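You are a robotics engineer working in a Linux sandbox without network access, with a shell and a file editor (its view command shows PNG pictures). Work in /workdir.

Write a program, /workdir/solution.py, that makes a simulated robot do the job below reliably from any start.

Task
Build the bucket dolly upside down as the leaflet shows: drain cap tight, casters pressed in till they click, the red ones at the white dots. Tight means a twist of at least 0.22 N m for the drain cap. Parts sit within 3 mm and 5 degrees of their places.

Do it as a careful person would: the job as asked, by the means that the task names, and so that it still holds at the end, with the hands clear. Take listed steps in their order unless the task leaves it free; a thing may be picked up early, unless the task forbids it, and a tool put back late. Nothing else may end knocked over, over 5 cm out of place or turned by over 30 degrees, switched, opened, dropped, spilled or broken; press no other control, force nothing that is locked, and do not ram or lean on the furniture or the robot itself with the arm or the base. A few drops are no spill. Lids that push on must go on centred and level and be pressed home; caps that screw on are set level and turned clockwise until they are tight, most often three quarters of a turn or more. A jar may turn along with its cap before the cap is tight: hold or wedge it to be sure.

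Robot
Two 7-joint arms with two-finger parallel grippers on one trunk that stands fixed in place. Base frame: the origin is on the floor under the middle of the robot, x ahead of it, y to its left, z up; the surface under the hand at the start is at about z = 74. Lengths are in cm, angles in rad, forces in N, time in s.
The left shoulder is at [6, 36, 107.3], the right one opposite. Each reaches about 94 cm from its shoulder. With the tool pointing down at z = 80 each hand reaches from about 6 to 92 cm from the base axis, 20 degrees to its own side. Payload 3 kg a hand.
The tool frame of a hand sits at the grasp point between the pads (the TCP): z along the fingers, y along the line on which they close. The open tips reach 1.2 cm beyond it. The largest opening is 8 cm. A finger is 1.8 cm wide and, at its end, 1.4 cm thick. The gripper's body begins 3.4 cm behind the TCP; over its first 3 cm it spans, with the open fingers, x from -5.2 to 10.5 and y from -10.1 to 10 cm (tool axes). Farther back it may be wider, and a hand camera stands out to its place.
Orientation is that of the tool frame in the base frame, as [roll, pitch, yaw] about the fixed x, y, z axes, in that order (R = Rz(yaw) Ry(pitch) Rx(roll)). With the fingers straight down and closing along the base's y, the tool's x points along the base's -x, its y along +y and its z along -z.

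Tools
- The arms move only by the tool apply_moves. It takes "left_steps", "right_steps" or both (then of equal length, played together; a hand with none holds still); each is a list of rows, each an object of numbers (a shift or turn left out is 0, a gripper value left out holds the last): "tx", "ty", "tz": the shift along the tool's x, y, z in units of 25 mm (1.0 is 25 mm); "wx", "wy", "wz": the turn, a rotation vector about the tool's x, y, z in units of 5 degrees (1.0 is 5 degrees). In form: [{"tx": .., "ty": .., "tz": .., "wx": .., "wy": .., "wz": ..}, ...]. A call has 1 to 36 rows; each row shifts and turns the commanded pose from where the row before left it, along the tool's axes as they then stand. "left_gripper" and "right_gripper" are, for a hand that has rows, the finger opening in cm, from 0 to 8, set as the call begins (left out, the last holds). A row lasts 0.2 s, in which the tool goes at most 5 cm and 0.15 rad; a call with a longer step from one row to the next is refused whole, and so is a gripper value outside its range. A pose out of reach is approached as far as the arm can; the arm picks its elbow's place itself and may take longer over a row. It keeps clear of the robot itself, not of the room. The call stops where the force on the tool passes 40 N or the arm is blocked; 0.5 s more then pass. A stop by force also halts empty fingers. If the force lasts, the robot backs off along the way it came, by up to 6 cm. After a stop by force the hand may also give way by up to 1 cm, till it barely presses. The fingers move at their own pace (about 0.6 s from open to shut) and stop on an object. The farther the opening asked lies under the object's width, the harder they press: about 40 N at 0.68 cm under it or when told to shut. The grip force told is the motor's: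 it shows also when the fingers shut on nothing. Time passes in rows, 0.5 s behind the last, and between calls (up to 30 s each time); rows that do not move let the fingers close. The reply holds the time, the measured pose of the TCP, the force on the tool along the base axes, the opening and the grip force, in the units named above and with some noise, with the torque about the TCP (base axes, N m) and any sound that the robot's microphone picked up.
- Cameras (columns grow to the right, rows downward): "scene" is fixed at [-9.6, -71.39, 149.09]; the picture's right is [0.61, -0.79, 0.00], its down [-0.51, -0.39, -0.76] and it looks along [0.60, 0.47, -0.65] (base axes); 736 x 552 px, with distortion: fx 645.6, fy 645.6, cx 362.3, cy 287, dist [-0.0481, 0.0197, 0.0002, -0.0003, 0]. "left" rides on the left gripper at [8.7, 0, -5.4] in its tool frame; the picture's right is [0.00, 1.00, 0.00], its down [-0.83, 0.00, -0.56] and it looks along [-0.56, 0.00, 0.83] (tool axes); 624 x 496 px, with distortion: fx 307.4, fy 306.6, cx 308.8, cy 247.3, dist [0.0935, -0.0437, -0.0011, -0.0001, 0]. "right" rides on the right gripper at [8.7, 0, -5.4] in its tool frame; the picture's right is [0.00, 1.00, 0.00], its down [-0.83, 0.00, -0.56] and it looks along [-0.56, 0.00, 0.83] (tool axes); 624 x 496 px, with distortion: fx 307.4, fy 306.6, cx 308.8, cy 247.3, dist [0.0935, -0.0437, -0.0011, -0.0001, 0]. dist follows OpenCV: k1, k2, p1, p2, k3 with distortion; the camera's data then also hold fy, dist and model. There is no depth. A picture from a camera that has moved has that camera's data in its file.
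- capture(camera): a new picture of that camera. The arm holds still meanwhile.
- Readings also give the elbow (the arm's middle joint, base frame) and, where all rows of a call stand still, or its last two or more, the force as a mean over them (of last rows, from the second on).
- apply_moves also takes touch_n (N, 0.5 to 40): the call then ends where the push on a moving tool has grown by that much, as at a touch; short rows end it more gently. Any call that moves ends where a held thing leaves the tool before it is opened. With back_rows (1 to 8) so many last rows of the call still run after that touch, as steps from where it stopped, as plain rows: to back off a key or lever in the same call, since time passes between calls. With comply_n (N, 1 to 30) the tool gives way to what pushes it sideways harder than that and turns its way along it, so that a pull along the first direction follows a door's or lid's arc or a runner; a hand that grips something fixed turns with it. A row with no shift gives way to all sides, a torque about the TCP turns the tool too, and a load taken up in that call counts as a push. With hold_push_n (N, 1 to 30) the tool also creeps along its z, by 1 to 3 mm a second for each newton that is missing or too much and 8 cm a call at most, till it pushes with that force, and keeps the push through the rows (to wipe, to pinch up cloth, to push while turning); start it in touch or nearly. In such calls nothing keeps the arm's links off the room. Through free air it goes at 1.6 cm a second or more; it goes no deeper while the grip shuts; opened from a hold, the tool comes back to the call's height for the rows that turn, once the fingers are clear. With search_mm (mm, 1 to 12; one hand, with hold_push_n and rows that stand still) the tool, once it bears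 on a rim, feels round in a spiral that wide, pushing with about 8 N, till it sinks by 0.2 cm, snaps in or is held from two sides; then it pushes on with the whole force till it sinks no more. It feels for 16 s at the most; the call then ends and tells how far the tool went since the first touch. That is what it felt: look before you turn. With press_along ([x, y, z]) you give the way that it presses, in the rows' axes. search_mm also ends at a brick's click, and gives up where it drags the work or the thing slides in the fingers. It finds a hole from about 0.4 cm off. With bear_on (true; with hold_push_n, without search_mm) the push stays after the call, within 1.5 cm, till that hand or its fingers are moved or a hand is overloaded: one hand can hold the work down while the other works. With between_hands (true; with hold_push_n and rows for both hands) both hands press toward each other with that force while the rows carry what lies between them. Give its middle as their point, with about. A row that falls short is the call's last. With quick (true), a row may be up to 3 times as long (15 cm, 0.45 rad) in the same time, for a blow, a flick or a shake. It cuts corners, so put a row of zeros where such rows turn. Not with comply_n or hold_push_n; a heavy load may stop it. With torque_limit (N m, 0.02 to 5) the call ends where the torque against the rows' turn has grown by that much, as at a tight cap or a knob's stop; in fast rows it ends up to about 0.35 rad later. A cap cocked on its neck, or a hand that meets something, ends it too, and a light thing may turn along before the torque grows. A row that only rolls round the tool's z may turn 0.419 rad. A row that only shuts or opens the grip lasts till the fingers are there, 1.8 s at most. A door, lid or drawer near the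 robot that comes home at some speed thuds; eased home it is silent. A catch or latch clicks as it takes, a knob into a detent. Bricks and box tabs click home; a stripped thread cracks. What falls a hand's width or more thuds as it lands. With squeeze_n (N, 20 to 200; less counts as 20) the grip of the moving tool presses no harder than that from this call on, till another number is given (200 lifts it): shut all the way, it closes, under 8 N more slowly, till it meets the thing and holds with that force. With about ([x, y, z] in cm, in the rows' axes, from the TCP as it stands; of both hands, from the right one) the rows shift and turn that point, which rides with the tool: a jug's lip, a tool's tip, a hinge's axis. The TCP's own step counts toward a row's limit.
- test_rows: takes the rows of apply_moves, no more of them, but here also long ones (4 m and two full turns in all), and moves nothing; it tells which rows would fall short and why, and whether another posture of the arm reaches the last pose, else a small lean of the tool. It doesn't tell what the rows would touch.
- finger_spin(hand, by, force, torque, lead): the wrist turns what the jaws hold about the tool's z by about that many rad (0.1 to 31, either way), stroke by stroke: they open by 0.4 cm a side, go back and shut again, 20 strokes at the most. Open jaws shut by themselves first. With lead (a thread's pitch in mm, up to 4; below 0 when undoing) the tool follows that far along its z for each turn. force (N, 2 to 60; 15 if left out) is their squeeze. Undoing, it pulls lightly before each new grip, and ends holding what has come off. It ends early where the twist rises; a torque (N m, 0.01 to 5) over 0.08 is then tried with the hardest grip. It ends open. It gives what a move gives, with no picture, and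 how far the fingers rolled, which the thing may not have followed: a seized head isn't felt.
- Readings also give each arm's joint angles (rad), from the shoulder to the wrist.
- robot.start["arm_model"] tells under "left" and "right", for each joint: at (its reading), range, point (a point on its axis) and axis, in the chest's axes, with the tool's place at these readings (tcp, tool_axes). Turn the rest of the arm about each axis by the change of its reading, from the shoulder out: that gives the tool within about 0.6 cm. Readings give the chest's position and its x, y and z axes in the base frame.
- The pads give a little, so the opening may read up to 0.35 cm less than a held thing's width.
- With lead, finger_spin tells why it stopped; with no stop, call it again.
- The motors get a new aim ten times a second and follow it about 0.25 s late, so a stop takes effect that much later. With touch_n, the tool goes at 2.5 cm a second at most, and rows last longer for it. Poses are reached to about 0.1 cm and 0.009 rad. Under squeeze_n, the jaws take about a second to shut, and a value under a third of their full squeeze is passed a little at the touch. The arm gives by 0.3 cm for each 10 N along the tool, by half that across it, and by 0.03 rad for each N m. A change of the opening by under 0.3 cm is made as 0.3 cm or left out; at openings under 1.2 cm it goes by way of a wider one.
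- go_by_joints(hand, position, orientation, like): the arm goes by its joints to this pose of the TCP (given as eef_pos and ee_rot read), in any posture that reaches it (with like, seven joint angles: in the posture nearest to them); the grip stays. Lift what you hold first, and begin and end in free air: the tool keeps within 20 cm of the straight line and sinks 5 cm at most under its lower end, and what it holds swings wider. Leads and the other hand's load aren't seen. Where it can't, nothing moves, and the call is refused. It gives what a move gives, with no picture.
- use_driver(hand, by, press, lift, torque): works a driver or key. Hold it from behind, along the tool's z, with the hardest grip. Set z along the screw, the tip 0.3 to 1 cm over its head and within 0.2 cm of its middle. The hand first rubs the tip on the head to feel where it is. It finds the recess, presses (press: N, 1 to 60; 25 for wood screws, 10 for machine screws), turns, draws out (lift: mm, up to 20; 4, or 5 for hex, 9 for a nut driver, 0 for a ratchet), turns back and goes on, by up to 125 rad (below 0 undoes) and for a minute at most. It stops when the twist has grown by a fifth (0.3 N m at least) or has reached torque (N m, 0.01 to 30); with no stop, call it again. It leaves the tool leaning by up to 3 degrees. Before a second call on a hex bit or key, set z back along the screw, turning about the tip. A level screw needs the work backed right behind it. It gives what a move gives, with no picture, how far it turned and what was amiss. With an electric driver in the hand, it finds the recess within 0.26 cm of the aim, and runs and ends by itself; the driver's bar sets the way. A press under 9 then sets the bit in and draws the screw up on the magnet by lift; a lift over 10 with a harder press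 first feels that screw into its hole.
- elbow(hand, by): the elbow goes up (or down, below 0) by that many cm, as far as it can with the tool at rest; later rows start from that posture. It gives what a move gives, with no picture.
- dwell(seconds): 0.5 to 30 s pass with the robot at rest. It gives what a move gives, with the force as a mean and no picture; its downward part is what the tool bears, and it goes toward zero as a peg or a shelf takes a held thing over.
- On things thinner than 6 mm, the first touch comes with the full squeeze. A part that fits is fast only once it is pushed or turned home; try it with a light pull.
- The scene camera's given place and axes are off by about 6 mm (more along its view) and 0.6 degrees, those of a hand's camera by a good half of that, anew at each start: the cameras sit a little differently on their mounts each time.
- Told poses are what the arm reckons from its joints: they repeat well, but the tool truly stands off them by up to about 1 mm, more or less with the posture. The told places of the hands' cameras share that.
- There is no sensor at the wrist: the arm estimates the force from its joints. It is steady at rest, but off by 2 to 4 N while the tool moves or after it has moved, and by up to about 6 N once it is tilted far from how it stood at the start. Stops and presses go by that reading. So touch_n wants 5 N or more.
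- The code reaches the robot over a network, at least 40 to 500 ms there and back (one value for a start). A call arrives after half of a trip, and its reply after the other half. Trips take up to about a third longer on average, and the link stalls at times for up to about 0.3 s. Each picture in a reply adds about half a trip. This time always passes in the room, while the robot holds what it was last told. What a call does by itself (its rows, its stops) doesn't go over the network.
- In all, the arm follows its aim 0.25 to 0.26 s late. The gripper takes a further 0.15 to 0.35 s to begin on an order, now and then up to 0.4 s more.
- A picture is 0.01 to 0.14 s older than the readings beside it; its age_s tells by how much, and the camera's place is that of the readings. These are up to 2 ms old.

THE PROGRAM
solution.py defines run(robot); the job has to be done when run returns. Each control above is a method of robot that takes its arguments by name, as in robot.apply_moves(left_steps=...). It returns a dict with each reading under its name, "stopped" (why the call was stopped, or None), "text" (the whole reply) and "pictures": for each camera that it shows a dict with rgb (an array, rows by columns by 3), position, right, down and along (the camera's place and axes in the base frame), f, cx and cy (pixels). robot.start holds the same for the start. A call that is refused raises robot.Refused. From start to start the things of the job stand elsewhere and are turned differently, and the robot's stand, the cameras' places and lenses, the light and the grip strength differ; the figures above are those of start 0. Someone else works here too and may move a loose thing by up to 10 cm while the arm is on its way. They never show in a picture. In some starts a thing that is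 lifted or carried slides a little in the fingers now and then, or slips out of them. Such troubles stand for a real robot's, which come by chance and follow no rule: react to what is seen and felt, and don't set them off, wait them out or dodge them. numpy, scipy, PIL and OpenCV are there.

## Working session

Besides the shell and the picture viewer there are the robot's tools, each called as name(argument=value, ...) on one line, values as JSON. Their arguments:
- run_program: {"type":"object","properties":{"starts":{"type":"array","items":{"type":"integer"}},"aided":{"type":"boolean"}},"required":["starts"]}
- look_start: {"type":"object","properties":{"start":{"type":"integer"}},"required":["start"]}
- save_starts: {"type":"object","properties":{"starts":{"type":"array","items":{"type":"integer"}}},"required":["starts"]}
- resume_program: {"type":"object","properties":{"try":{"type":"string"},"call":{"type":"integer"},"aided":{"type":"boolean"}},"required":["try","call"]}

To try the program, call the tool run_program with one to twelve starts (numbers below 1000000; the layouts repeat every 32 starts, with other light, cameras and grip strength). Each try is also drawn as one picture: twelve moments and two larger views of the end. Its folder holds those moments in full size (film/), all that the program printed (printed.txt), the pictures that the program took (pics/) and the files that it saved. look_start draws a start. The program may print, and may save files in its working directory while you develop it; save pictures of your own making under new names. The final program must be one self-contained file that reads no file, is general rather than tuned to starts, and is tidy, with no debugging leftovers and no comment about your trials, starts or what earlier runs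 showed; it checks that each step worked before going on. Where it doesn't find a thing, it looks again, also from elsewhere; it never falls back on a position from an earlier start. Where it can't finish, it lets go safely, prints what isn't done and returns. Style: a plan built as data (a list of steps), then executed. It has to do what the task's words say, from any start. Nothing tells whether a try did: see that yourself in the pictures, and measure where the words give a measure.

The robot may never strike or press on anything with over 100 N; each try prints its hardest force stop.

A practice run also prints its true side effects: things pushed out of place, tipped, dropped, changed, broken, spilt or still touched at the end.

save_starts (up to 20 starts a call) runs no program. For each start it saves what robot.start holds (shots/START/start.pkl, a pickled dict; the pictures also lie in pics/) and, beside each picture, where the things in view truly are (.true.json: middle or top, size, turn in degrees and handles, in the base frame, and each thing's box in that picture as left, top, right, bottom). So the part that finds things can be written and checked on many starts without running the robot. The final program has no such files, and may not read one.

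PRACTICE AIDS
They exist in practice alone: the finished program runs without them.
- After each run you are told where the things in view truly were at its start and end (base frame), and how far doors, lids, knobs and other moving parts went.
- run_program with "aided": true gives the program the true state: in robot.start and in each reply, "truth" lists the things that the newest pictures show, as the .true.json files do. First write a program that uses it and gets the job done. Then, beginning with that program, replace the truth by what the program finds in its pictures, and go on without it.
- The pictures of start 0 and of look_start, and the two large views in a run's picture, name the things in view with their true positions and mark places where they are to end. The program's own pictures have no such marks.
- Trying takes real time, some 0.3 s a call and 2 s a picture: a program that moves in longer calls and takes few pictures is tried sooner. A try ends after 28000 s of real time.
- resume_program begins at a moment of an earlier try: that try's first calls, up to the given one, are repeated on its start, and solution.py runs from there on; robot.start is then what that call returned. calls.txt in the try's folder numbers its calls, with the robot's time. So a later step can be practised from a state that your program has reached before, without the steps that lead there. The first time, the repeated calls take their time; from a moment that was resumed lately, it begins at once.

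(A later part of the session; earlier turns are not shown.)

```bash
cd /workdir; cat src/g_cell.py
```

```text
# ------------------------------------------------------------------ the work place

TABLE = 74.0
STOCK = {K_BUMPER: 5, K_GASKET: 1, K_CAP: 1, K_RED: 2, K_SLEEVE: 5, K_STRAINER: 1, K_GREY: 3}  # the plainest first
SIGHT = pose(CAMERA, turn(-CAMERA_LEAN * Y) @ turn(np.pi / 2 * Z))  # the camera in the tool's frame
STATIONS = {"left": ((42, 45), (66, 42), (66, 12), (42, 15)), "right": ((42, -20), (66, -20), (66, -52), (42, -52))}
SURVEY_HEIGHT = 37
PARKED = np.array([20, 58, 112])
CONFIRMED = 0.36  # the least rating of a thing seen from close by


def despun(kind, T, before):
    """A pose of a round thing, turned about its axis to lie nearest to an earlier one."""
    return pose(T[:3, 3], aligning(before[:3, 2], T[:3, 2]) @ before[:3, :3]) if kind in ROUND else T


def displacement(kind, a, b):
    return float(np.linalg.norm(apply(a, kind.model.points) - apply(b, kind.model.points), axis=1).max())


def surroundings(point, reach):
    return [(max(low, middle - reach), min(high, middle + reach)) for middle, (low, high) in zip(point, AREA)]


class Cell:
    """The robot, what it knows of the table, and how it gets about and looks."""

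    def __init__(self, robot):
        self.robot, self.readings, self.table = robot, robot.start, TABLE
        self.arms = [Arm(self, "left"), Arm(self, "right")]
        self.things, self.base = [], None
        self.lost = []  # things as they were last seen
        self.surveys = 0

    def call(self, name, **arguments):
        try:
            self.readings = {**self.readings, **getattr(self.robot, name)(**arguments)}
        except self.robot.Refused as refusal:
            raise Mishap(f"{name} was refused: {refusal}")
        return self.readings

    @property
    def loose(self):
        return [thing for thing in self.things if thing.kind in STOCK and not thing.home]

    def others(self, thing):
        return [other for other in self.things if other is not thing]

    def missing(self, kind):
        there = self.things + [arm.load for arm in self.arms if arm.load]
        return STOCK.get(kind, 1) - sum(thing.kind is kind for thing in there)

    def free_spots(self, relief, away, apart):
        """Well spread places on the bare table, the handiest first."""
        spots = lattice(((42, 85), (-52, 47)), 2.5, self.table).reshape(-1, 3)
        disc = np.vstack([around(24) * radius for radius in (0, 1.5, 3, 4)])
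        bare = relief.lifts(np.array([pose(spot) for spot in spots]), disc)[:, 3] < 0.01
        kept = []
        for spot in sorted(spots[bare & (np.linalg.norm(spots - away, axis=1) > apart)], key=lambda s: abs(s[1]) + 0.3 * s[0]):
            if len(kept) < 10 and all(np.linalg.norm(spot - other) > 9 for other in kept):
                kept.append(spot)
        return kept

    # -------------------------------------------------------------- getting about

    def clearance(self, arm, tools, opening, floor=0.0):
        """How far these tool poses have to rise for the hand and its load to be well clear, and over a floor."""
        relief = Relief(self.things, self.table)
        parts = [BODY, LINKS, TIPS] + ([apply(arm.inside, arm.load.kind.model.points)] if arm.load else [])
        lifts = np.max([relief.lifts(tools, points, opening)[:, 3] for points in parts], 0) + 1.2
        lowest = (tools[:, 2, :3] @ np.vstack([points[:, :3] for points in parts]).T).min(1) + tools[:, 2, 3]
        return np.maximum(lifts, self.table + floor - lowest)

    def travel(self, arm, goal, opening=None):
        """Goes up, across and down to a pose, no higher than is needed; the other arm makes way."""
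        for other in self.arms:
            if other is not arm:
                self.park(other)
        self.go(arm, goal, opening)

    def park(self, arm):
        goal = pose(PARKED * (1, arm.sign, 1), DOWN)
        if arm.miss(goal) > 3:
            self.go(arm, goal)

    def go(self, arm, goal, opening=None):
        for _ in range(2):
            start = arm.tool
            way = np.array([start] + arm.sweep(start, goal, 2.0))
            far = np.linalg.norm((goal - start)[:2, 3]) > 12
            level = (way[:, 2, 3] + self.clearance(arm, way, max(arm.opening, opening or 0), 7.0 * far)).max()
            first, last = (raised(T, max(0, level - T[2, 3])) for T in (start, goal))
            rise, descent = [first, first] if level > start[2, 3] else [], [last, goal] if level > goal[2, 3] else []
            stopped = arm.move(*rise, *arm.sweep(first, last), *descent, goal, opening=opening)
            if stopped:
                raise Mishap(f"the {arm.side} hand was stopped on its way: {stopped}")
            if arm.miss(goal) < 0.8 and np.linalg.norm(arm.tool[:3, :3] - goal[:3, :3]) < 0.08:
                return
        arm.failures.append((goal, np.inf))
        raise Mishap(f"the {arm.side} hand does not reach {goal[:3, 3].round()}")

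    # -------------------------------------------------------------- looking

    def outlooks(self, arm, tools, points, subject, opening):
        """Tool poses raised clear of everything, and how well the camera would show the points from each."""
        tools = raised(tools, self.clearance(arm, tools, opening).clip(0))
        cameras = tools @ SIGHT
        eyes = np.repeat(cameras[:, None, :3, 3], len(points), 1)
        p = (points - eyes) @ cameras[:, :3, :3]
        shown = (np.abs(p[..., 0]) < 0.9 * p[..., 2]) & (np.abs(p[..., 1]) < 0.7 * p[..., 2])
        in_hand = [(finger_model(opening, 0.3), pose())] + ([(arm.load.kind.model, arm.inside)] if arm.load else [])
        for model, T in in_hand:
            shown &= ~model.hides(apply(inverse(T) @ SIGHT, p.reshape(-1, 3)), apply(inverse(T), CAMERA)).reshape(shown.shape)
        for model, T in screens(self.others(subject), points.mean(0)):
            flat = apply(inverse(T), np.tile(points, (len(tools), 1)))
            shown &= ~model.hides(flat, apply(inverse(T), eyes.reshape(-1, 3))).reshape(shown.shape)
        sights = eyes[:, 0] - points.mean(0)
        merits = (shown.mean(1) + 0.05) ** 2 * unit(sights)[:, 2].clip(0, 0.8) * 16 / np.linalg.norm(sights, axis=1).clip(16)
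        merits *= unit(p.mean(1))[:, 2].clip(0, 0.95)
        return tools, merits / (1 + arm.strain(tools) + arm.charges(tools))

    def peer(self, arm, tool, points, subject=None, opening=None, count=1):
        """Views of some points from close over a tool pose, with the hand turned as it is there."""
        offsets = np.array([side + height * Z for side in np.vstack([0 * Z, 4 * around(8), 8 * around(8)]) for height in (6, 10)])
        tools, merits = self.outlooks(arm, np.array([shifted(tool, offset) for offset in offsets]), points, subject, opening or arm.opening)
        merits, views = merits * (1 - 0.012 * np.linalg.norm(offsets[:, :2], axis=1)), []
        for _ in range(count):
            chosen = tools[merits.argmax()]
            self.travel(arm, chosen, opening)
            views.append(arm.look())
            merits = merits * (0.1 + np.linalg.norm((tools - chosen)[:, :2, 3], axis=1).clip(0, 10))
        return views

    def circle(self, point, distance, count, subject=None, arms=None, size=2.0):
        """Views of a place from several sides, with the arm that has the best of them."""
        turns = np.concatenate([spins(12) @ turn(lean * Y) @ DOWN for lean in (0.25, 0, -0.3)])
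        tools = np.array([pose(point - R @ apply(SIGHT, distance * Z), R) for R in turns])
        points, choices = point + np.vstack([0 * Z, size * around(8)]), []
        for arm in arms or [arm for arm in self.arms if arm.load] or self.arms:
            raised_tools, merits = self.outlooks(arm, tools, points, subject, arm.opening if arm.load else 8)
            picks, worth = [], 0
            for _ in range(count):
                picks.append(raised_tools[merits.argmax()])
                worth += merits.max()
                merits = merits * np.linalg.norm(turns[:, :2, 1] - picks[-1][:2, 1], axis=1).clip(0, 1.5)
            choices.append((worth * (1.15 if arm.miss(pose(point)) < 35 else 1), arm, picks))
        _, arm, picks = max(choices, key=lambda choice: choice[0])
        picks.sort(key=lambda T: arm.posture(T)[2])
        if abs(arm.posture(picks[0])[2] - arm.posture(arm.tool)[2]) > abs(arm.posture(picks[-1])[2] - arm.posture(arm.tool)[2]):
            picks.reverse()
        return self.views_from(arm, picks)

    def views_from(self, arm, tools):
        """A view from each tool pose, or from as near to it as the arm reaches."""
        views = []
        for tool in tools:
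            tries = np.array([shifted(tool, back * unit((arm.shoulder - tool[:3, 3]) * (1, 1, 0))) for back in range(0, 16, 3)])
            for reached in tries[arm.strain(tries) < 2.5][:1]:
                self.travel(arm, reached, None if arm.load else 8)
                views.append(arm.look())
        return views

    def survey(self):
        """Views of the whole table, from other places each time."""
        shift, yaw = (((0, 0), 0), ((4, 7), 0.6), ((4, -7), -0.6))[self.surveys % 3]
        self.surveys += 1
        R = turn(yaw * Z) @ turn(0.25 * Y) @ DOWN
        return [view for arm in self.arms for view in self.views_from(arm, [
            pose(np.r_[np.add(station, shift), self.table + SURVEY_HEIGHT] - R @ CAMERA, R) for station in STATIONS[arm.side]])]

    # -------------------------------------------------------------- keeping track of things

    def find_floor(self, kind, views):
        """The base or a rack, wherever it is; None if these views do not show it."""
        known = [thing for thing in self.things if thing.kind is not kind and not thing.berth]
        others, found = [thing.solid for thing in known], []
        for spot in colour_spots(kind, views, [self.table + kind.anchor[2]], [t for t in known if t.kind in FLOORS], 1 + 2 * (kind is not K_BASE)):
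            T = search(kind, spot, views, [self.table], kind.usual, others).T
            if kind is K_BASE:
                poses = [min((T @ pose(R=R) for R in spins(5)), key=lambda T: greenness(apply(T, DOTS), views))]
            else:
                poses = [T @ pose(shift * X, R) for shift in (-5, 0, 5) for R in spins(2)]
            found += [rated(kind, fit(kind.model, raised(T, self.table - T[2, 3]), views, SEATED, (5, 3, 2), others), views, others) for T in poses]
        return max((thing for thing in found if thing.rating > DOUBTFUL), key=lambda thing: thing.rating, default=None)

    def find_leaflet(self, views):
        views = [view for view in views if abs(view.eye[1]) < 30]
        area = ((self.base.T[0, 3] + 22, self.base.T[0, 3] + 46), (-30, 30))
        poses = shape_spots(K_LEAFLET, views, K_LEAFLET.usual, lambda p: np.full(len(p), self.table), 5, area, 1.3)
        found = [rated(K_LEAFLET, fit(LEAFLET, T, views, SEATED, (8, 5, 3, 2)), views) for T in poses]
        return max((thing for thing in found if thing.rating > DOUBTFUL), key=lambda thing: thing.rating, default=None)

    def refit(self, floor, views):
        """Follows the base or a rack, which may have been pushed along, with all that is set into it."""
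        others = [thing.solid for thing in self.things if thing is not floor and thing.kind is not K_LEAFLET]
        others = [(model, T) for model, T in others if np.linalg.norm((T - floor.T)[:2, 3]) < 28]
        others += [(arm.load.kind.model, arm.held) for arm in self.arms if arm.load]
        found = rated(floor.kind, fit(floor.kind.model, floor.T, views, SEATED, (10, 6, 4, 3, 2, 1.5), others), views, others)
        if found.rating < SURE:
            found = refine(floor.kind, floor.T, views, (0.8, 0.8, 0.01, 1e-4, 1e-4, 0.1), others)
        if found.rating < CONFIRMED:
            found = self.find_floor(floor.kind, self.circle(floor.middle, 36, 4, floor, size=12))
        if not found:
            raise Mishap(f"the {floor.kind.name} is not to be seen")
        floor.T = found.T
        for thing in self.things:
            if thing.berth:
                thing.T = thing.berth.T

    def locate(self, thing, views):
        """Follows a loose thing in close views; tells whether it is still about where it was."""
        kind, others = thing.kind, screens(self.others(thing), thing.middle)
        level = kind not in CASTERS and thing.T[2, 2] > 0.99
        spread = (0.4, 0.4, 0.1, 1e-4, 1e-4, 0.2) if level else (0.35, 0.35, 0.25, 0.08, 0.08, 0.12)
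        found = refine(kind, thing.T, views, spread, others)
        if not thing.berth:
            found = rested(found, views, self.others(thing), self.table)
        if found.rating < CONFIRMED:
            self.lose(thing)
            return False
        thing.T, thing.rating = despun(kind, found.T, thing.T), found.rating
        return True

    def lose(self, thing):
        self.things = self.others(thing)
        self.lost.append(thing)

    def examine(self, thing):
        """A doubtful find as it turns out from close by, or None."""
        kind = thing.kind
        self.things.append(thing)
        try:
            views = self.circle(thing.middle, 20, 3, thing)
        finally:
            self.things.remove(thing)
        spot, others = apply(thing.T, kind.anchor), screens(self.things, thing.middle)
        floors = np.unique(floor_heights(spot + np.vstack([0 * Z, 2.5 * around(6)]), self.things, self.table))
        fits = [refine(kind, thing.T, views, (0.4, 0.4, 0.4, 0.12, 0.12, 0.2), others), search(kind, spot, views, floors, kind.upset, others)]
        found = max((rested(found, views, self.things, self.table) for found in fits), key=lambda found: found.rating)
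        return found if found.rating > CONFIRMED and not any(found.clashes(other) for other in self.things) else None

    def take_stock(self, kind, views, upset, area=AREA):
        """Adds the things of a kind that these views show and that are still missing."""
        if self.missing(kind):
            for thing in find_all(kind, views, self.things, self.table, self.missing(kind) + 2, upset, area):
                if self.missing(kind) and not any(thing.clashes(other) for other in self.things):
                    thing = thing if thing.rating > SURE else self.examine(thing)
                    self.things += [thing] if thing else []

    def seek(self, kinds):
        """Looks for missing things: around where they were last seen, then all over the table."""
        for thing in [thing for thing in self.lost if thing.kind in kinds]:
            self.lost.remove(thing)
            if self.missing(thing.kind):
                place = thing.middle * (1, 1, 0) + self.table * Z
                self.take_stock(thing.kind, self.circle(place, 32, 3, size=8), True, surroundings(place, 17))
        for _ in range(2):
            if any(self.missing(kind) for kind in kinds):
                views = self.survey()
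                for kind in kinds:
                    self.take_stock(kind, views, False)
                    self.take_stock(kind, views, True)


def greenness(points, views):
    return np.mean(np.concatenate([sample(view.stuff("green"), view.pixels(points[view.shows(points)])) for view in views] + [[1]]))
```

```bash
cd /workdir; cat src/h_skills.py
```

```text
# ------------------------------------------------------------------ taking and setting down

ENTRY = 3.4  # a thing comes in this far over its berth
SQUEEZES = {K_STRAINER: 25}
# A thing that comes down to this height over its seat has found its way in.
ENTERED = {K_STRAINER: 0.9, K_SLEEVE: 1.1, K_CAP: 1.2, K_GASKET: 2.8, K_BUMPER: 2.3, K_RED: 1.0, K_GREY: 1.0}


def marks(thing):
    """A few points of a thing, by which to judge a view of it."""
    return thing.points[::len(thing.points) // 24]


def way_out(tool):
    """The steepest direction along the pads' faces."""
    return unit(Z - tool[2, 1] * tool[:3, 1])


def feel(arm, goal, step, force=7, slack=0.3):
    """Creeps to a pose. A touch ends that if it comes within the slack of the pose, or twice at one place."""
    for _ in range(3):
        before = arm.tool
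        if not arm.move(goal, step=step, touch_n=force) or arm.miss(before) < 0.3 or arm.miss(goal) < slack:
            return


def sighted(cell, move):
    """Looks at a thing from over its grasp; tells whether it lies as the move takes it to."""
    arm, thing = move.arm, move.thing
    views = cell.peer(arm, thing.T @ move.grasp, marks(thing), thing, move.wide, 1 + (thing.kind in CASTERS or thing.T[2, 2] < 0.99))
    if thing.berth:
        cell.refit(cell.base, views)
    before = thing.T
    return cell.locate(thing, views) and displacement(thing.kind, before, thing.T) < 0.4


def take(cell, move):
    arm, thing = move.arm, move.thing
    tool = thing.T @ move.grasp
    depth = Relief([thing], cell.table).lift(tool, TIPS, 1.6, move.wide) + 0.5
    entry = shifted(tool, way_out(tool) * np.clip(depth, 1.5, 4.5))
    cell.travel(arm, entry, move.wide)
    arm.settle(entry, 0.1)
    feel(arm, tool, 0.3, 8)
    if arm.miss(tool) > 0.35:
        arm.failures.append((tool, 3))
        raise Mishap(f"the fingers met something on their way to a {thing.kind.name}")
    arm.settle(tool, 0.12)
    off = (inverse(arm.tool) @ tool)[:3, 3]
    arm.grip(0, SQUEEZES.get(thing.kind, 200))
    if not (-0.45 if move.exact else -0.4 * move.width) < arm.opening - move.width < 0.3:
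        arm.failures.append((tool, 1.5))
        arm.grip(move.wide)
        raise Mishap(f"the grasp of a {thing.kind.name} failed")
    cell.things.remove(thing)
    arm.load, arm.inside = thing, shifted(inverse(move.grasp), off * (1, 0, 1))


def lift(arm):
    """Draws the load gently out of its place."""
    way = arm.held[:3, 2] if arm.held[2, 2] > 0.95 else Z
    arm.load.berth = None
    stopped = arm.move(shifted(arm.tool, 3 * way), step=0.4, touch_n=20)
    if stopped:
        raise Mishap(f"a {arm.load.kind.name} did not come away: {stopped}")


def regard_load(arm, views):
    """Sees how the load sits between the fingers: as it was taken, unless it has plainly slid."""
    kind, axes = arm.load.kind, arm.tool[:3, :3]
    found = rated(kind, fit(kind.model, arm.held, views, (0.02,) * 3 + (0.002,) * 3, (6, 4, 3, 2), axes=axes), views)
    slid = refine(kind, arm.held, views, (0.15, 0.03, 0.3, 0.01, 0.1, 0.01), axes=axes)
    if slid.rating > found.rating + 0.15:
        found = slid
    if found.rating < DOUBTFUL:
        raise Mishap(f"a {kind.name} does not sit in the fingers as it should")
    arm.inside = inverse(arm.tool) @ despun(kind, found.T, arm.held)


def aim(cell, move):
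    """Looks at the berth and at the load from over the berth; gives the tool's pose with the load in place."""
    arm, berth = move.arm, move.berth
    wanted = move.goal @ inverse(move.grasp)
    if berth.host:
        views = cell.peer(arm, berth.T @ wanted @ inverse(arm.inside), berth.T[:3, 3] + 3 * Z + 1.7 * around(12))
        regard_load(arm, views)
        cell.refit(berth.host, views)
    return berth.T @ wanted @ inverse(arm.inside)


def enter(cell, move):
    """Carries the load to its berth and lowers it till it stands there."""
    arm, kind = move.arm, move.thing.kind
    lift(arm)
    for _ in range(3):
        goal = aim(cell, move)
        cell.travel(arm, raised(goal, ENTRY))
        arm.settle(raised(goal, ENTRY))
        beyond, slack = (0.15, ENTERED[kind]) if move.berth.host else (0.6, 1.2)
        feel(arm, raised(goal, -beyond), 0.15, slack=slack + beyond)
        entered = goal[2, 3] + slack
        if arm.tool[2, 3] > entered and move.berth.host and kind not in RINGS:
            arm.play([{}] * 2, hold_push_n=8, search_mm=4, press_along=list(-arm.tool[2, :3]))
            ease(arm)
        if arm.opening < 0.25:
            raise Mishap(f"a {kind.name} slipped out of the fingers")
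        if arm.tool[2, 3] < entered:
            return
        arm.move(raised(arm.tool, 2), step=0.5)
    arm.failures.append((goal, 3))
    raise Mishap(f"a {kind.name} does not go into its place")


def ease(arm):
    """Takes the push off the tool."""
    for _ in range(4):
        if arm.force[2] < 4:
            break
        arm.move(raised(arm.tool, 0.04 * arm.force[2]), step=0.3)


def let_go(cell, arm, opening):
    thing, thing.T = arm.load, arm.held
    cell.things.append(thing)
    arm.load = None
    arm.grip(opening)
    arm.move(shifted(arm.tool, 3.5 * way_out(arm.tool)), step=0.8)


def set_down(cell, move):
    """Takes the load to a rest on the way."""
    enter(cell, move)
    ease(move.arm)
    let_go(cell, move.arm, move.wide)
    thing = move.thing
    thing.T = despun(thing.kind, move.berth.T, thing.T)
    cell.locate(thing, cell.peer(move.arm, move.berth.T @ move.goal, marks(thing), thing))


def make_safe(cell):
    """Empties the hands: a load goes onto the nearest free place, and one that is gone is noted as lost."""
    for arm in cell.arms:
        if arm.load and arm.opening < 0.25:
            arm.load.T, arm.load.berth = arm.held, None
            cell.lost.append(arm.load)
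            arm.load = None
        elif arm.load and arm.load.berth:
            ease(arm)
            let_go(cell, arm, arm.opening + 1.3)
        elif arm.load:
            put_away(cell, arm)


def put_away(cell, arm):
    relief, opening = Relief(cell.things, cell.table), arm.opening
    reach = apply(pose(R=arm.tool[:3, :3]) @ arm.inside, arm.load.kind.model.points)
    drop = max(-reach[:, 2].min(), relief.lift(pose(R=arm.tool[:3, :3]), TIPS, 0.2, opening + 1.3) - cell.table + 0.2)
    tools = np.array([pose(spot + drop * Z, R @ arm.tool[:3, :3]) for spot in cell.free_spots(relief, np.zeros(3), 0) for R in spins(8)])
    widths = np.full(len(tools), opening)
    costs = stance_costs(arm, tools, widths, widths + 1.3, relief, 3.0) + 0.03 * np.linalg.norm((tools - arm.tool)[:, :3, 3], axis=1)
    goal = tools[costs.argmin()]
    cell.travel(arm, raised(goal, ENTRY))
    feel(arm, raised(goal, -1), 0.2)
    let_go(cell, arm, opening + 1.3)


# ------------------------------------------------------------------ mounting

def seated(cell, arm, thing, seat):
    """Looks whether a thing that was let go lies level in its seat, and notes it there."""
    kind = thing.kind
    thing.berth = Berth(inverse(cell.base.T) @ pose(seat.T[:3, 3], aligning(thing.T[:3, 2], Z) @ thing.T[:3, :3]), cell.base)
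    thing.T = thing.berth.T
    views = cell.peer(arm, raised(arm.tool, -3), marks(thing), thing)
    cell.refit(cell.base, views)
    others = screens(cell.others(thing), thing.middle)
    found = rated(kind, fit(kind.model, thing.T, views, (0.025, 0.025, 0.03, 1e-4, 1e-4, 0.1), (5, 3, 2), others), views, others)
    return found.rating > CONFIRMED and np.linalg.norm((found.T - thing.T)[:3, 3]) < 0.2


def tamp(cell, arm, thing, opening):
    """Presses a thing into its seat with the fingertips; tells whether they came down far enough."""
    top = thing.points[:, 2].max() + 1.15
    tools = np.array([pose(np.r_[thing.T[:2, 3], top], R @ DOWN) for R in spins(24)])
    widths = np.full(len(tools), opening)
    costs = stance_costs(arm, raised(tools, 0.15), widths, widths, Relief(cell.others(thing), cell.table), 3.0)
    goal = tools[np.argmin(costs + 0.2 * np.linalg.norm(tools[:, :3, :3] - arm.tool[:3, :3], axis=(1, 2)))]
    cell.travel(arm, raised(goal, ENTRY + 0.5), opening)
    arm.settle(raised(goal, ENTRY + 0.5))
    feel(arm, raised(goal, -0.5), 0.15, 10, 0.7)
    height = arm.tool[2, 3] - top
    arm.move(raised(arm.tool, ENTRY), step=0.8)
    return -0.35 < height < 0.2


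def drop_in(cell, move, tamping):
    """Mounts a thing that only has to lie in or around its seat."""
    arm, thing = move.arm, move.thing
    enter(cell, move)
    arm.move(raised(arm.tool, 0.1))
    let_go(cell, arm, move.wide)
    if seated(cell, arm, thing, move.berth) or tamp(cell, arm, thing, tamping) or seated(cell, arm, thing, move.berth):
        return True
    thing.berth = None
    cell.lose(thing)
    return False


TIGHT = 0.22  # N m


def free_turn(arm, way):
    """How far the wrist can roll the tool about its z, this way round, in rad."""
    angles = np.arange(1, 60) * 0.1
    strains = arm.strain(np.array([arm.tool @ pose(R=R) for R in turn(way * angles[:, None] * Z)]))
    return 0.1 * np.argmax(np.r_[strains, np.inf] > arm.strain(arm.tool) + 1)


def run_down(arm):
    """One stroke clockwise; tells whether a rising torque ended it."""
    rows = [{"wz": 1.0}] * min(36, int(np.degrees(free_turn(arm, 1) - 0.5) / 5))
    return bool(arm.play(rows, hold_push_n=15, torque_limit=0.35))


def tighten(arm):
    """Turns on in small steps under a firm push; tells whether the twist came up to what is asked."""
    arm.play([{}], hold_push_n=22)
    torques = []
    while len(torques) < (10 if max(torques, default=0) > TIGHT else 6) and max(torques, default=0) < TIGHT + 0.3:
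        arm.play([{"wz": 0.4}, {}])
        torques.append(arm.torque)
    arm.play([{"wz": -0.2}])
    return max(torques) > TIGHT + 0.17


def regrip(arm, opening):
    """Takes the cap anew, with the wrist wound back."""
    ease(arm)
    here = arm.tool
    arm.grip(opening)
    back = min(free_turn(arm, -1), 3.7)
    arm.play([{"wz": -np.degrees(back) / 5 / 10}] * 10 + [{}] * 2)
    arm.settle(pose(here[:3, 3], here[:3, :3] @ turn(-back * Z)), 0.1)
    arm.grip(0)


def screw_on(cell, move):
    """Sets the cap on and turns it till it is tight; the push on it keeps the base from turning along."""
    arm, thing = move.arm, move.thing
    if not thing.berth:
        enter(cell, move)
    thing.berth = Berth(inverse(cell.base.T) @ arm.held, cell.base)
    tight = False
    for _ in range(12):
        if free_turn(arm, 1) < 2.0:
            regrip(arm, move.wide)
        tight = run_down(arm) and tighten(arm)
        if tight:
            break
    ease(arm)
    let_go(cell, arm, move.wide)
    return seated(cell, arm, thing, move.berth) and tight


def press_in(cell, move):
    """Sets a caster in, turns it as the leaflet shows and presses it till it clicks."""
    arm, thing, seat = move.arm, move.thing, move.berth
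    if not thing.berth:
        enter(cell, move)
        thing.berth = Berth(inverse(cell.base.T) @ arm.held, cell.base)
        if not move.straight or angle_between(arm.held[:3, 0], seat.T[:3, 0]) > 0.2:
            ease(arm)
            let_go(cell, arm, move.wide)
            return False
    else:
        regard_load(arm, [arm.look()])
        foot = np.r_[seat.T[:2, 3], arm.held[2, 3] + 0.15]
        way = arm.sweep(arm.tool, pose(foot, seat.T[:3, :3]) @ inverse(arm.inside))
        arm.move(*(shifted(T, foot - (T @ arm.inside)[:3, 3]) for T in way), step=1.0, touch_n=15)
        feel(arm, seat.T @ inverse(arm.inside), 0.1)
    clicked = False
    for step in (0.05,) * 8 + (0.25,):
        arm.move(raised(arm.tool, -5 * step), step=step)
        clicked = any(sound in cell.readings["text"] for sound in ("snap", "click"))
        if clicked:
            break
    ease(arm)
    let_go(cell, arm, move.wide)
    return seated(cell, arm, thing, seat) and clicked


# ------------------------------------------------------------------ the job

@dataclass
class Step:
    task: str
    kind: Kind
    seat: np.ndarray  # in the base's frame
    mount: object  # given the cell and a move whose thing is in the hand, it tells whether that is home


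TRAILING = turn(-np.pi / 2 * Z)  # the way the leaflet shows the casters turned
PLAN = [
    Step("strainer into the drain", K_STRAINER, pose(3.95 * Z), partial(drop_in, tamping=0)),
    Step("gasket over the drain", K_GASKET, pose(PLATE * Z), partial(drop_in, tamping=3.5)),
    Step("drain cap screwed tight", K_CAP, pose(4.25 * Z), screw_on),
    *(Step(f"bumper over socket {k + 1}", K_BUMPER, pose(SOCKETS[k] + PLATE * Z), partial(drop_in, tamping=3.8)) for k in range(5)),
    *(Step(f"sleeve into socket {k + 1}", K_SLEEVE, pose(SOCKETS[k] + 3.95 * Z), partial(drop_in, tamping=0)) for k in range(5)),
    *(Step(f"red caster into socket {k + 1}", K_RED, pose(SOCKETS[k] + 4.55 * Z, TRAILING), press_in) for k in BRAKED),
    *(Step(f"grey caster into socket {k + 1}", K_GREY, pose(SOCKETS[k] + 4.55 * Z, TRAILING), press_in)
      for k in range(5) if k not in BRAKED),
]
TRIES = 14  # moves and mishaps that one step may take


def get_bearings(cell):
    """Finds the base, tunes the cameras on it and finds everything else."""
    views = cell.survey()
    cell.things, cell.base = [], cell.find_floor(K_BASE, views)
    if not cell.base:
        raise Mishap("the base is not to be seen")
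    cell.things = [thing for thing in (cell.base, cell.find_leaflet(views)) if thing]
    for arm in cell.arms:
        for distance in (30, 22):
            views += cell.circle(cell.base.T[:3, 3] + PLATE * Z, distance, 3, cell.base, [arm], 9)
        own = [view for view in views if view.hand == arm.side]
        own = [view for view in own if view.shows(cell.base.points).mean() > 0.4]
        poses = [refine(K_BASE, cell.base.T, [view], (0.5, 0.5, 0.01, 1e-4, 1e-4, 0.02)).T for view in own]
        cell.base.T, arm.correction = calibrate(BASE, poses, own, arm.correction)
        if min(support(BASE, cell.base.T, [view]) for view in own) < CONFIRMED:
            raise Mishap("the base did not stay where it was")
    cell.things = [thing for thing in (cell.base, cell.find_leaflet(views)) if thing]
    for kind in (K_CASTER_RACK, K_SLEEVE_RACK):
        cell.things += filter(None, [cell.find_floor(kind, views[:8])])
    if len(cell.things) < 4:
        raise Mishap("a rack or the leaflet is not to be seen")
    for kind in STOCK:
        cell.take_stock(kind, views[:8] + views[8::3], False)
    cell.seek(list(STOCK))


def choose(cell, kind, seat):
    """The next move toward getting a thing of this kind into a seat."""
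    things = [thing for thing in cell.loose if thing.kind is kind]
    for thing in things:
        if thing.berth and np.linalg.norm((thing.T - seat.T)[:2, 3]) < 1:
            return Planner(cell, thing).direct(seat, straight=kind not in RINGS)
    planners = [Planner(cell, thing) for thing in things]
    move = min((planner.direct(seat) for planner in planners), key=lambda move: move.cost)
    if move.cost > HANDLING * (1 + (kind in CASTERS)):
        move = min((planner.roundabout(seat) for planner in planners), key=lambda move: move.cost)
    if move.cost < np.inf:
        return move
    places = np.array([seat.T[:3, 3]] + [thing.middle for thing in things])
    for other in sorted(cell.loose, key=lambda other: np.linalg.norm(places - other.middle, axis=1).min()):
        if np.linalg.norm(places - other.middle, axis=1).min() < 14:
            move = Planner(cell, other).roundabout(next_seat(cell, other.kind), 10)
            if move.cost < np.inf:
                return move
    raise Mishap(f"there is no way to take a {kind.name}")


def next_seat(cell, kind):
    done = sum(thing.home and thing.kind is kind for thing in cell.things)
    return Berth([step.seat for step in PLAN if step.kind is kind][done], cell.base)


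def lay_out(cell):
    """Moves things that the mounted parts would shut in to free places, while they can still be taken."""
    for _ in range(TRIES):
        foreseen = [Thing(step.kind, cell.base.T @ step.seat) for step in PLAN]
        for thing in cell.loose:
            earlier = foreseen[:max(i for i, step in enumerate(PLAN) if step.kind is thing.kind)]
            later = Planner(cell, thing, [other for other in earlier if other.kind is not thing.kind or thing.kind is K_GREY])
            if later.take.min() > Planner(cell, thing).take.min() + HANDLING:
                move = Planner(cell, thing).roundabout(next_seat(cell, thing.kind), 6)
                if move.cost < np.inf:
                    break
        else:
            return
        if sighted(cell, move):
            take(cell, move)
            set_down(cell, move)
        cell.seek([thing.kind])


def carry_out(cell, step):
    seat = Berth(step.seat, cell.base)
    for _ in range(TRIES):
        if not any(thing.kind is step.kind for thing in cell.loose) or cell.lost:
            cell.seek(list(dict.fromkeys([step.kind] + [thing.kind for thing in cell.lost])))
        if not any(thing.kind is step.kind for thing in cell.loose):
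            raise Mishap(f"no {step.kind.name} is to be seen")
        move = choose(cell, step.kind, seat)
        if sighted(cell, move):
            take(cell, move)
            if move.berth is not seat:
                set_down(cell, move)
            elif step.mount(cell, move):
                move.thing.home = True
                return
    raise Mishap("it does not go home")


def persist(cell, tries, action, *arguments):
    """Does something, anew after each mishap; tells whether it came to its end."""
    for _ in range(tries):
        try:
            make_safe(cell)
            action(cell, *arguments)
            return True
        except Mishap as mishap:
            print(f"Mishap: {mishap}.")
    return False


def withdraw(cell):
    for arm in cell.arms:
        cell.park(arm)


def run(robot):
    cell, undone = Cell(robot), list(PLAN)
    if persist(cell, 3, get_bearings):
        persist(cell, 3, lay_out)
        while undone and persist(cell, 7, carry_out, undone[0]):
            undone.pop(0)
    persist(cell, 3, withdraw)
    print("Not done: " + "; ".join(step.task for step in undone) if undone else "The dolly is built.")
```

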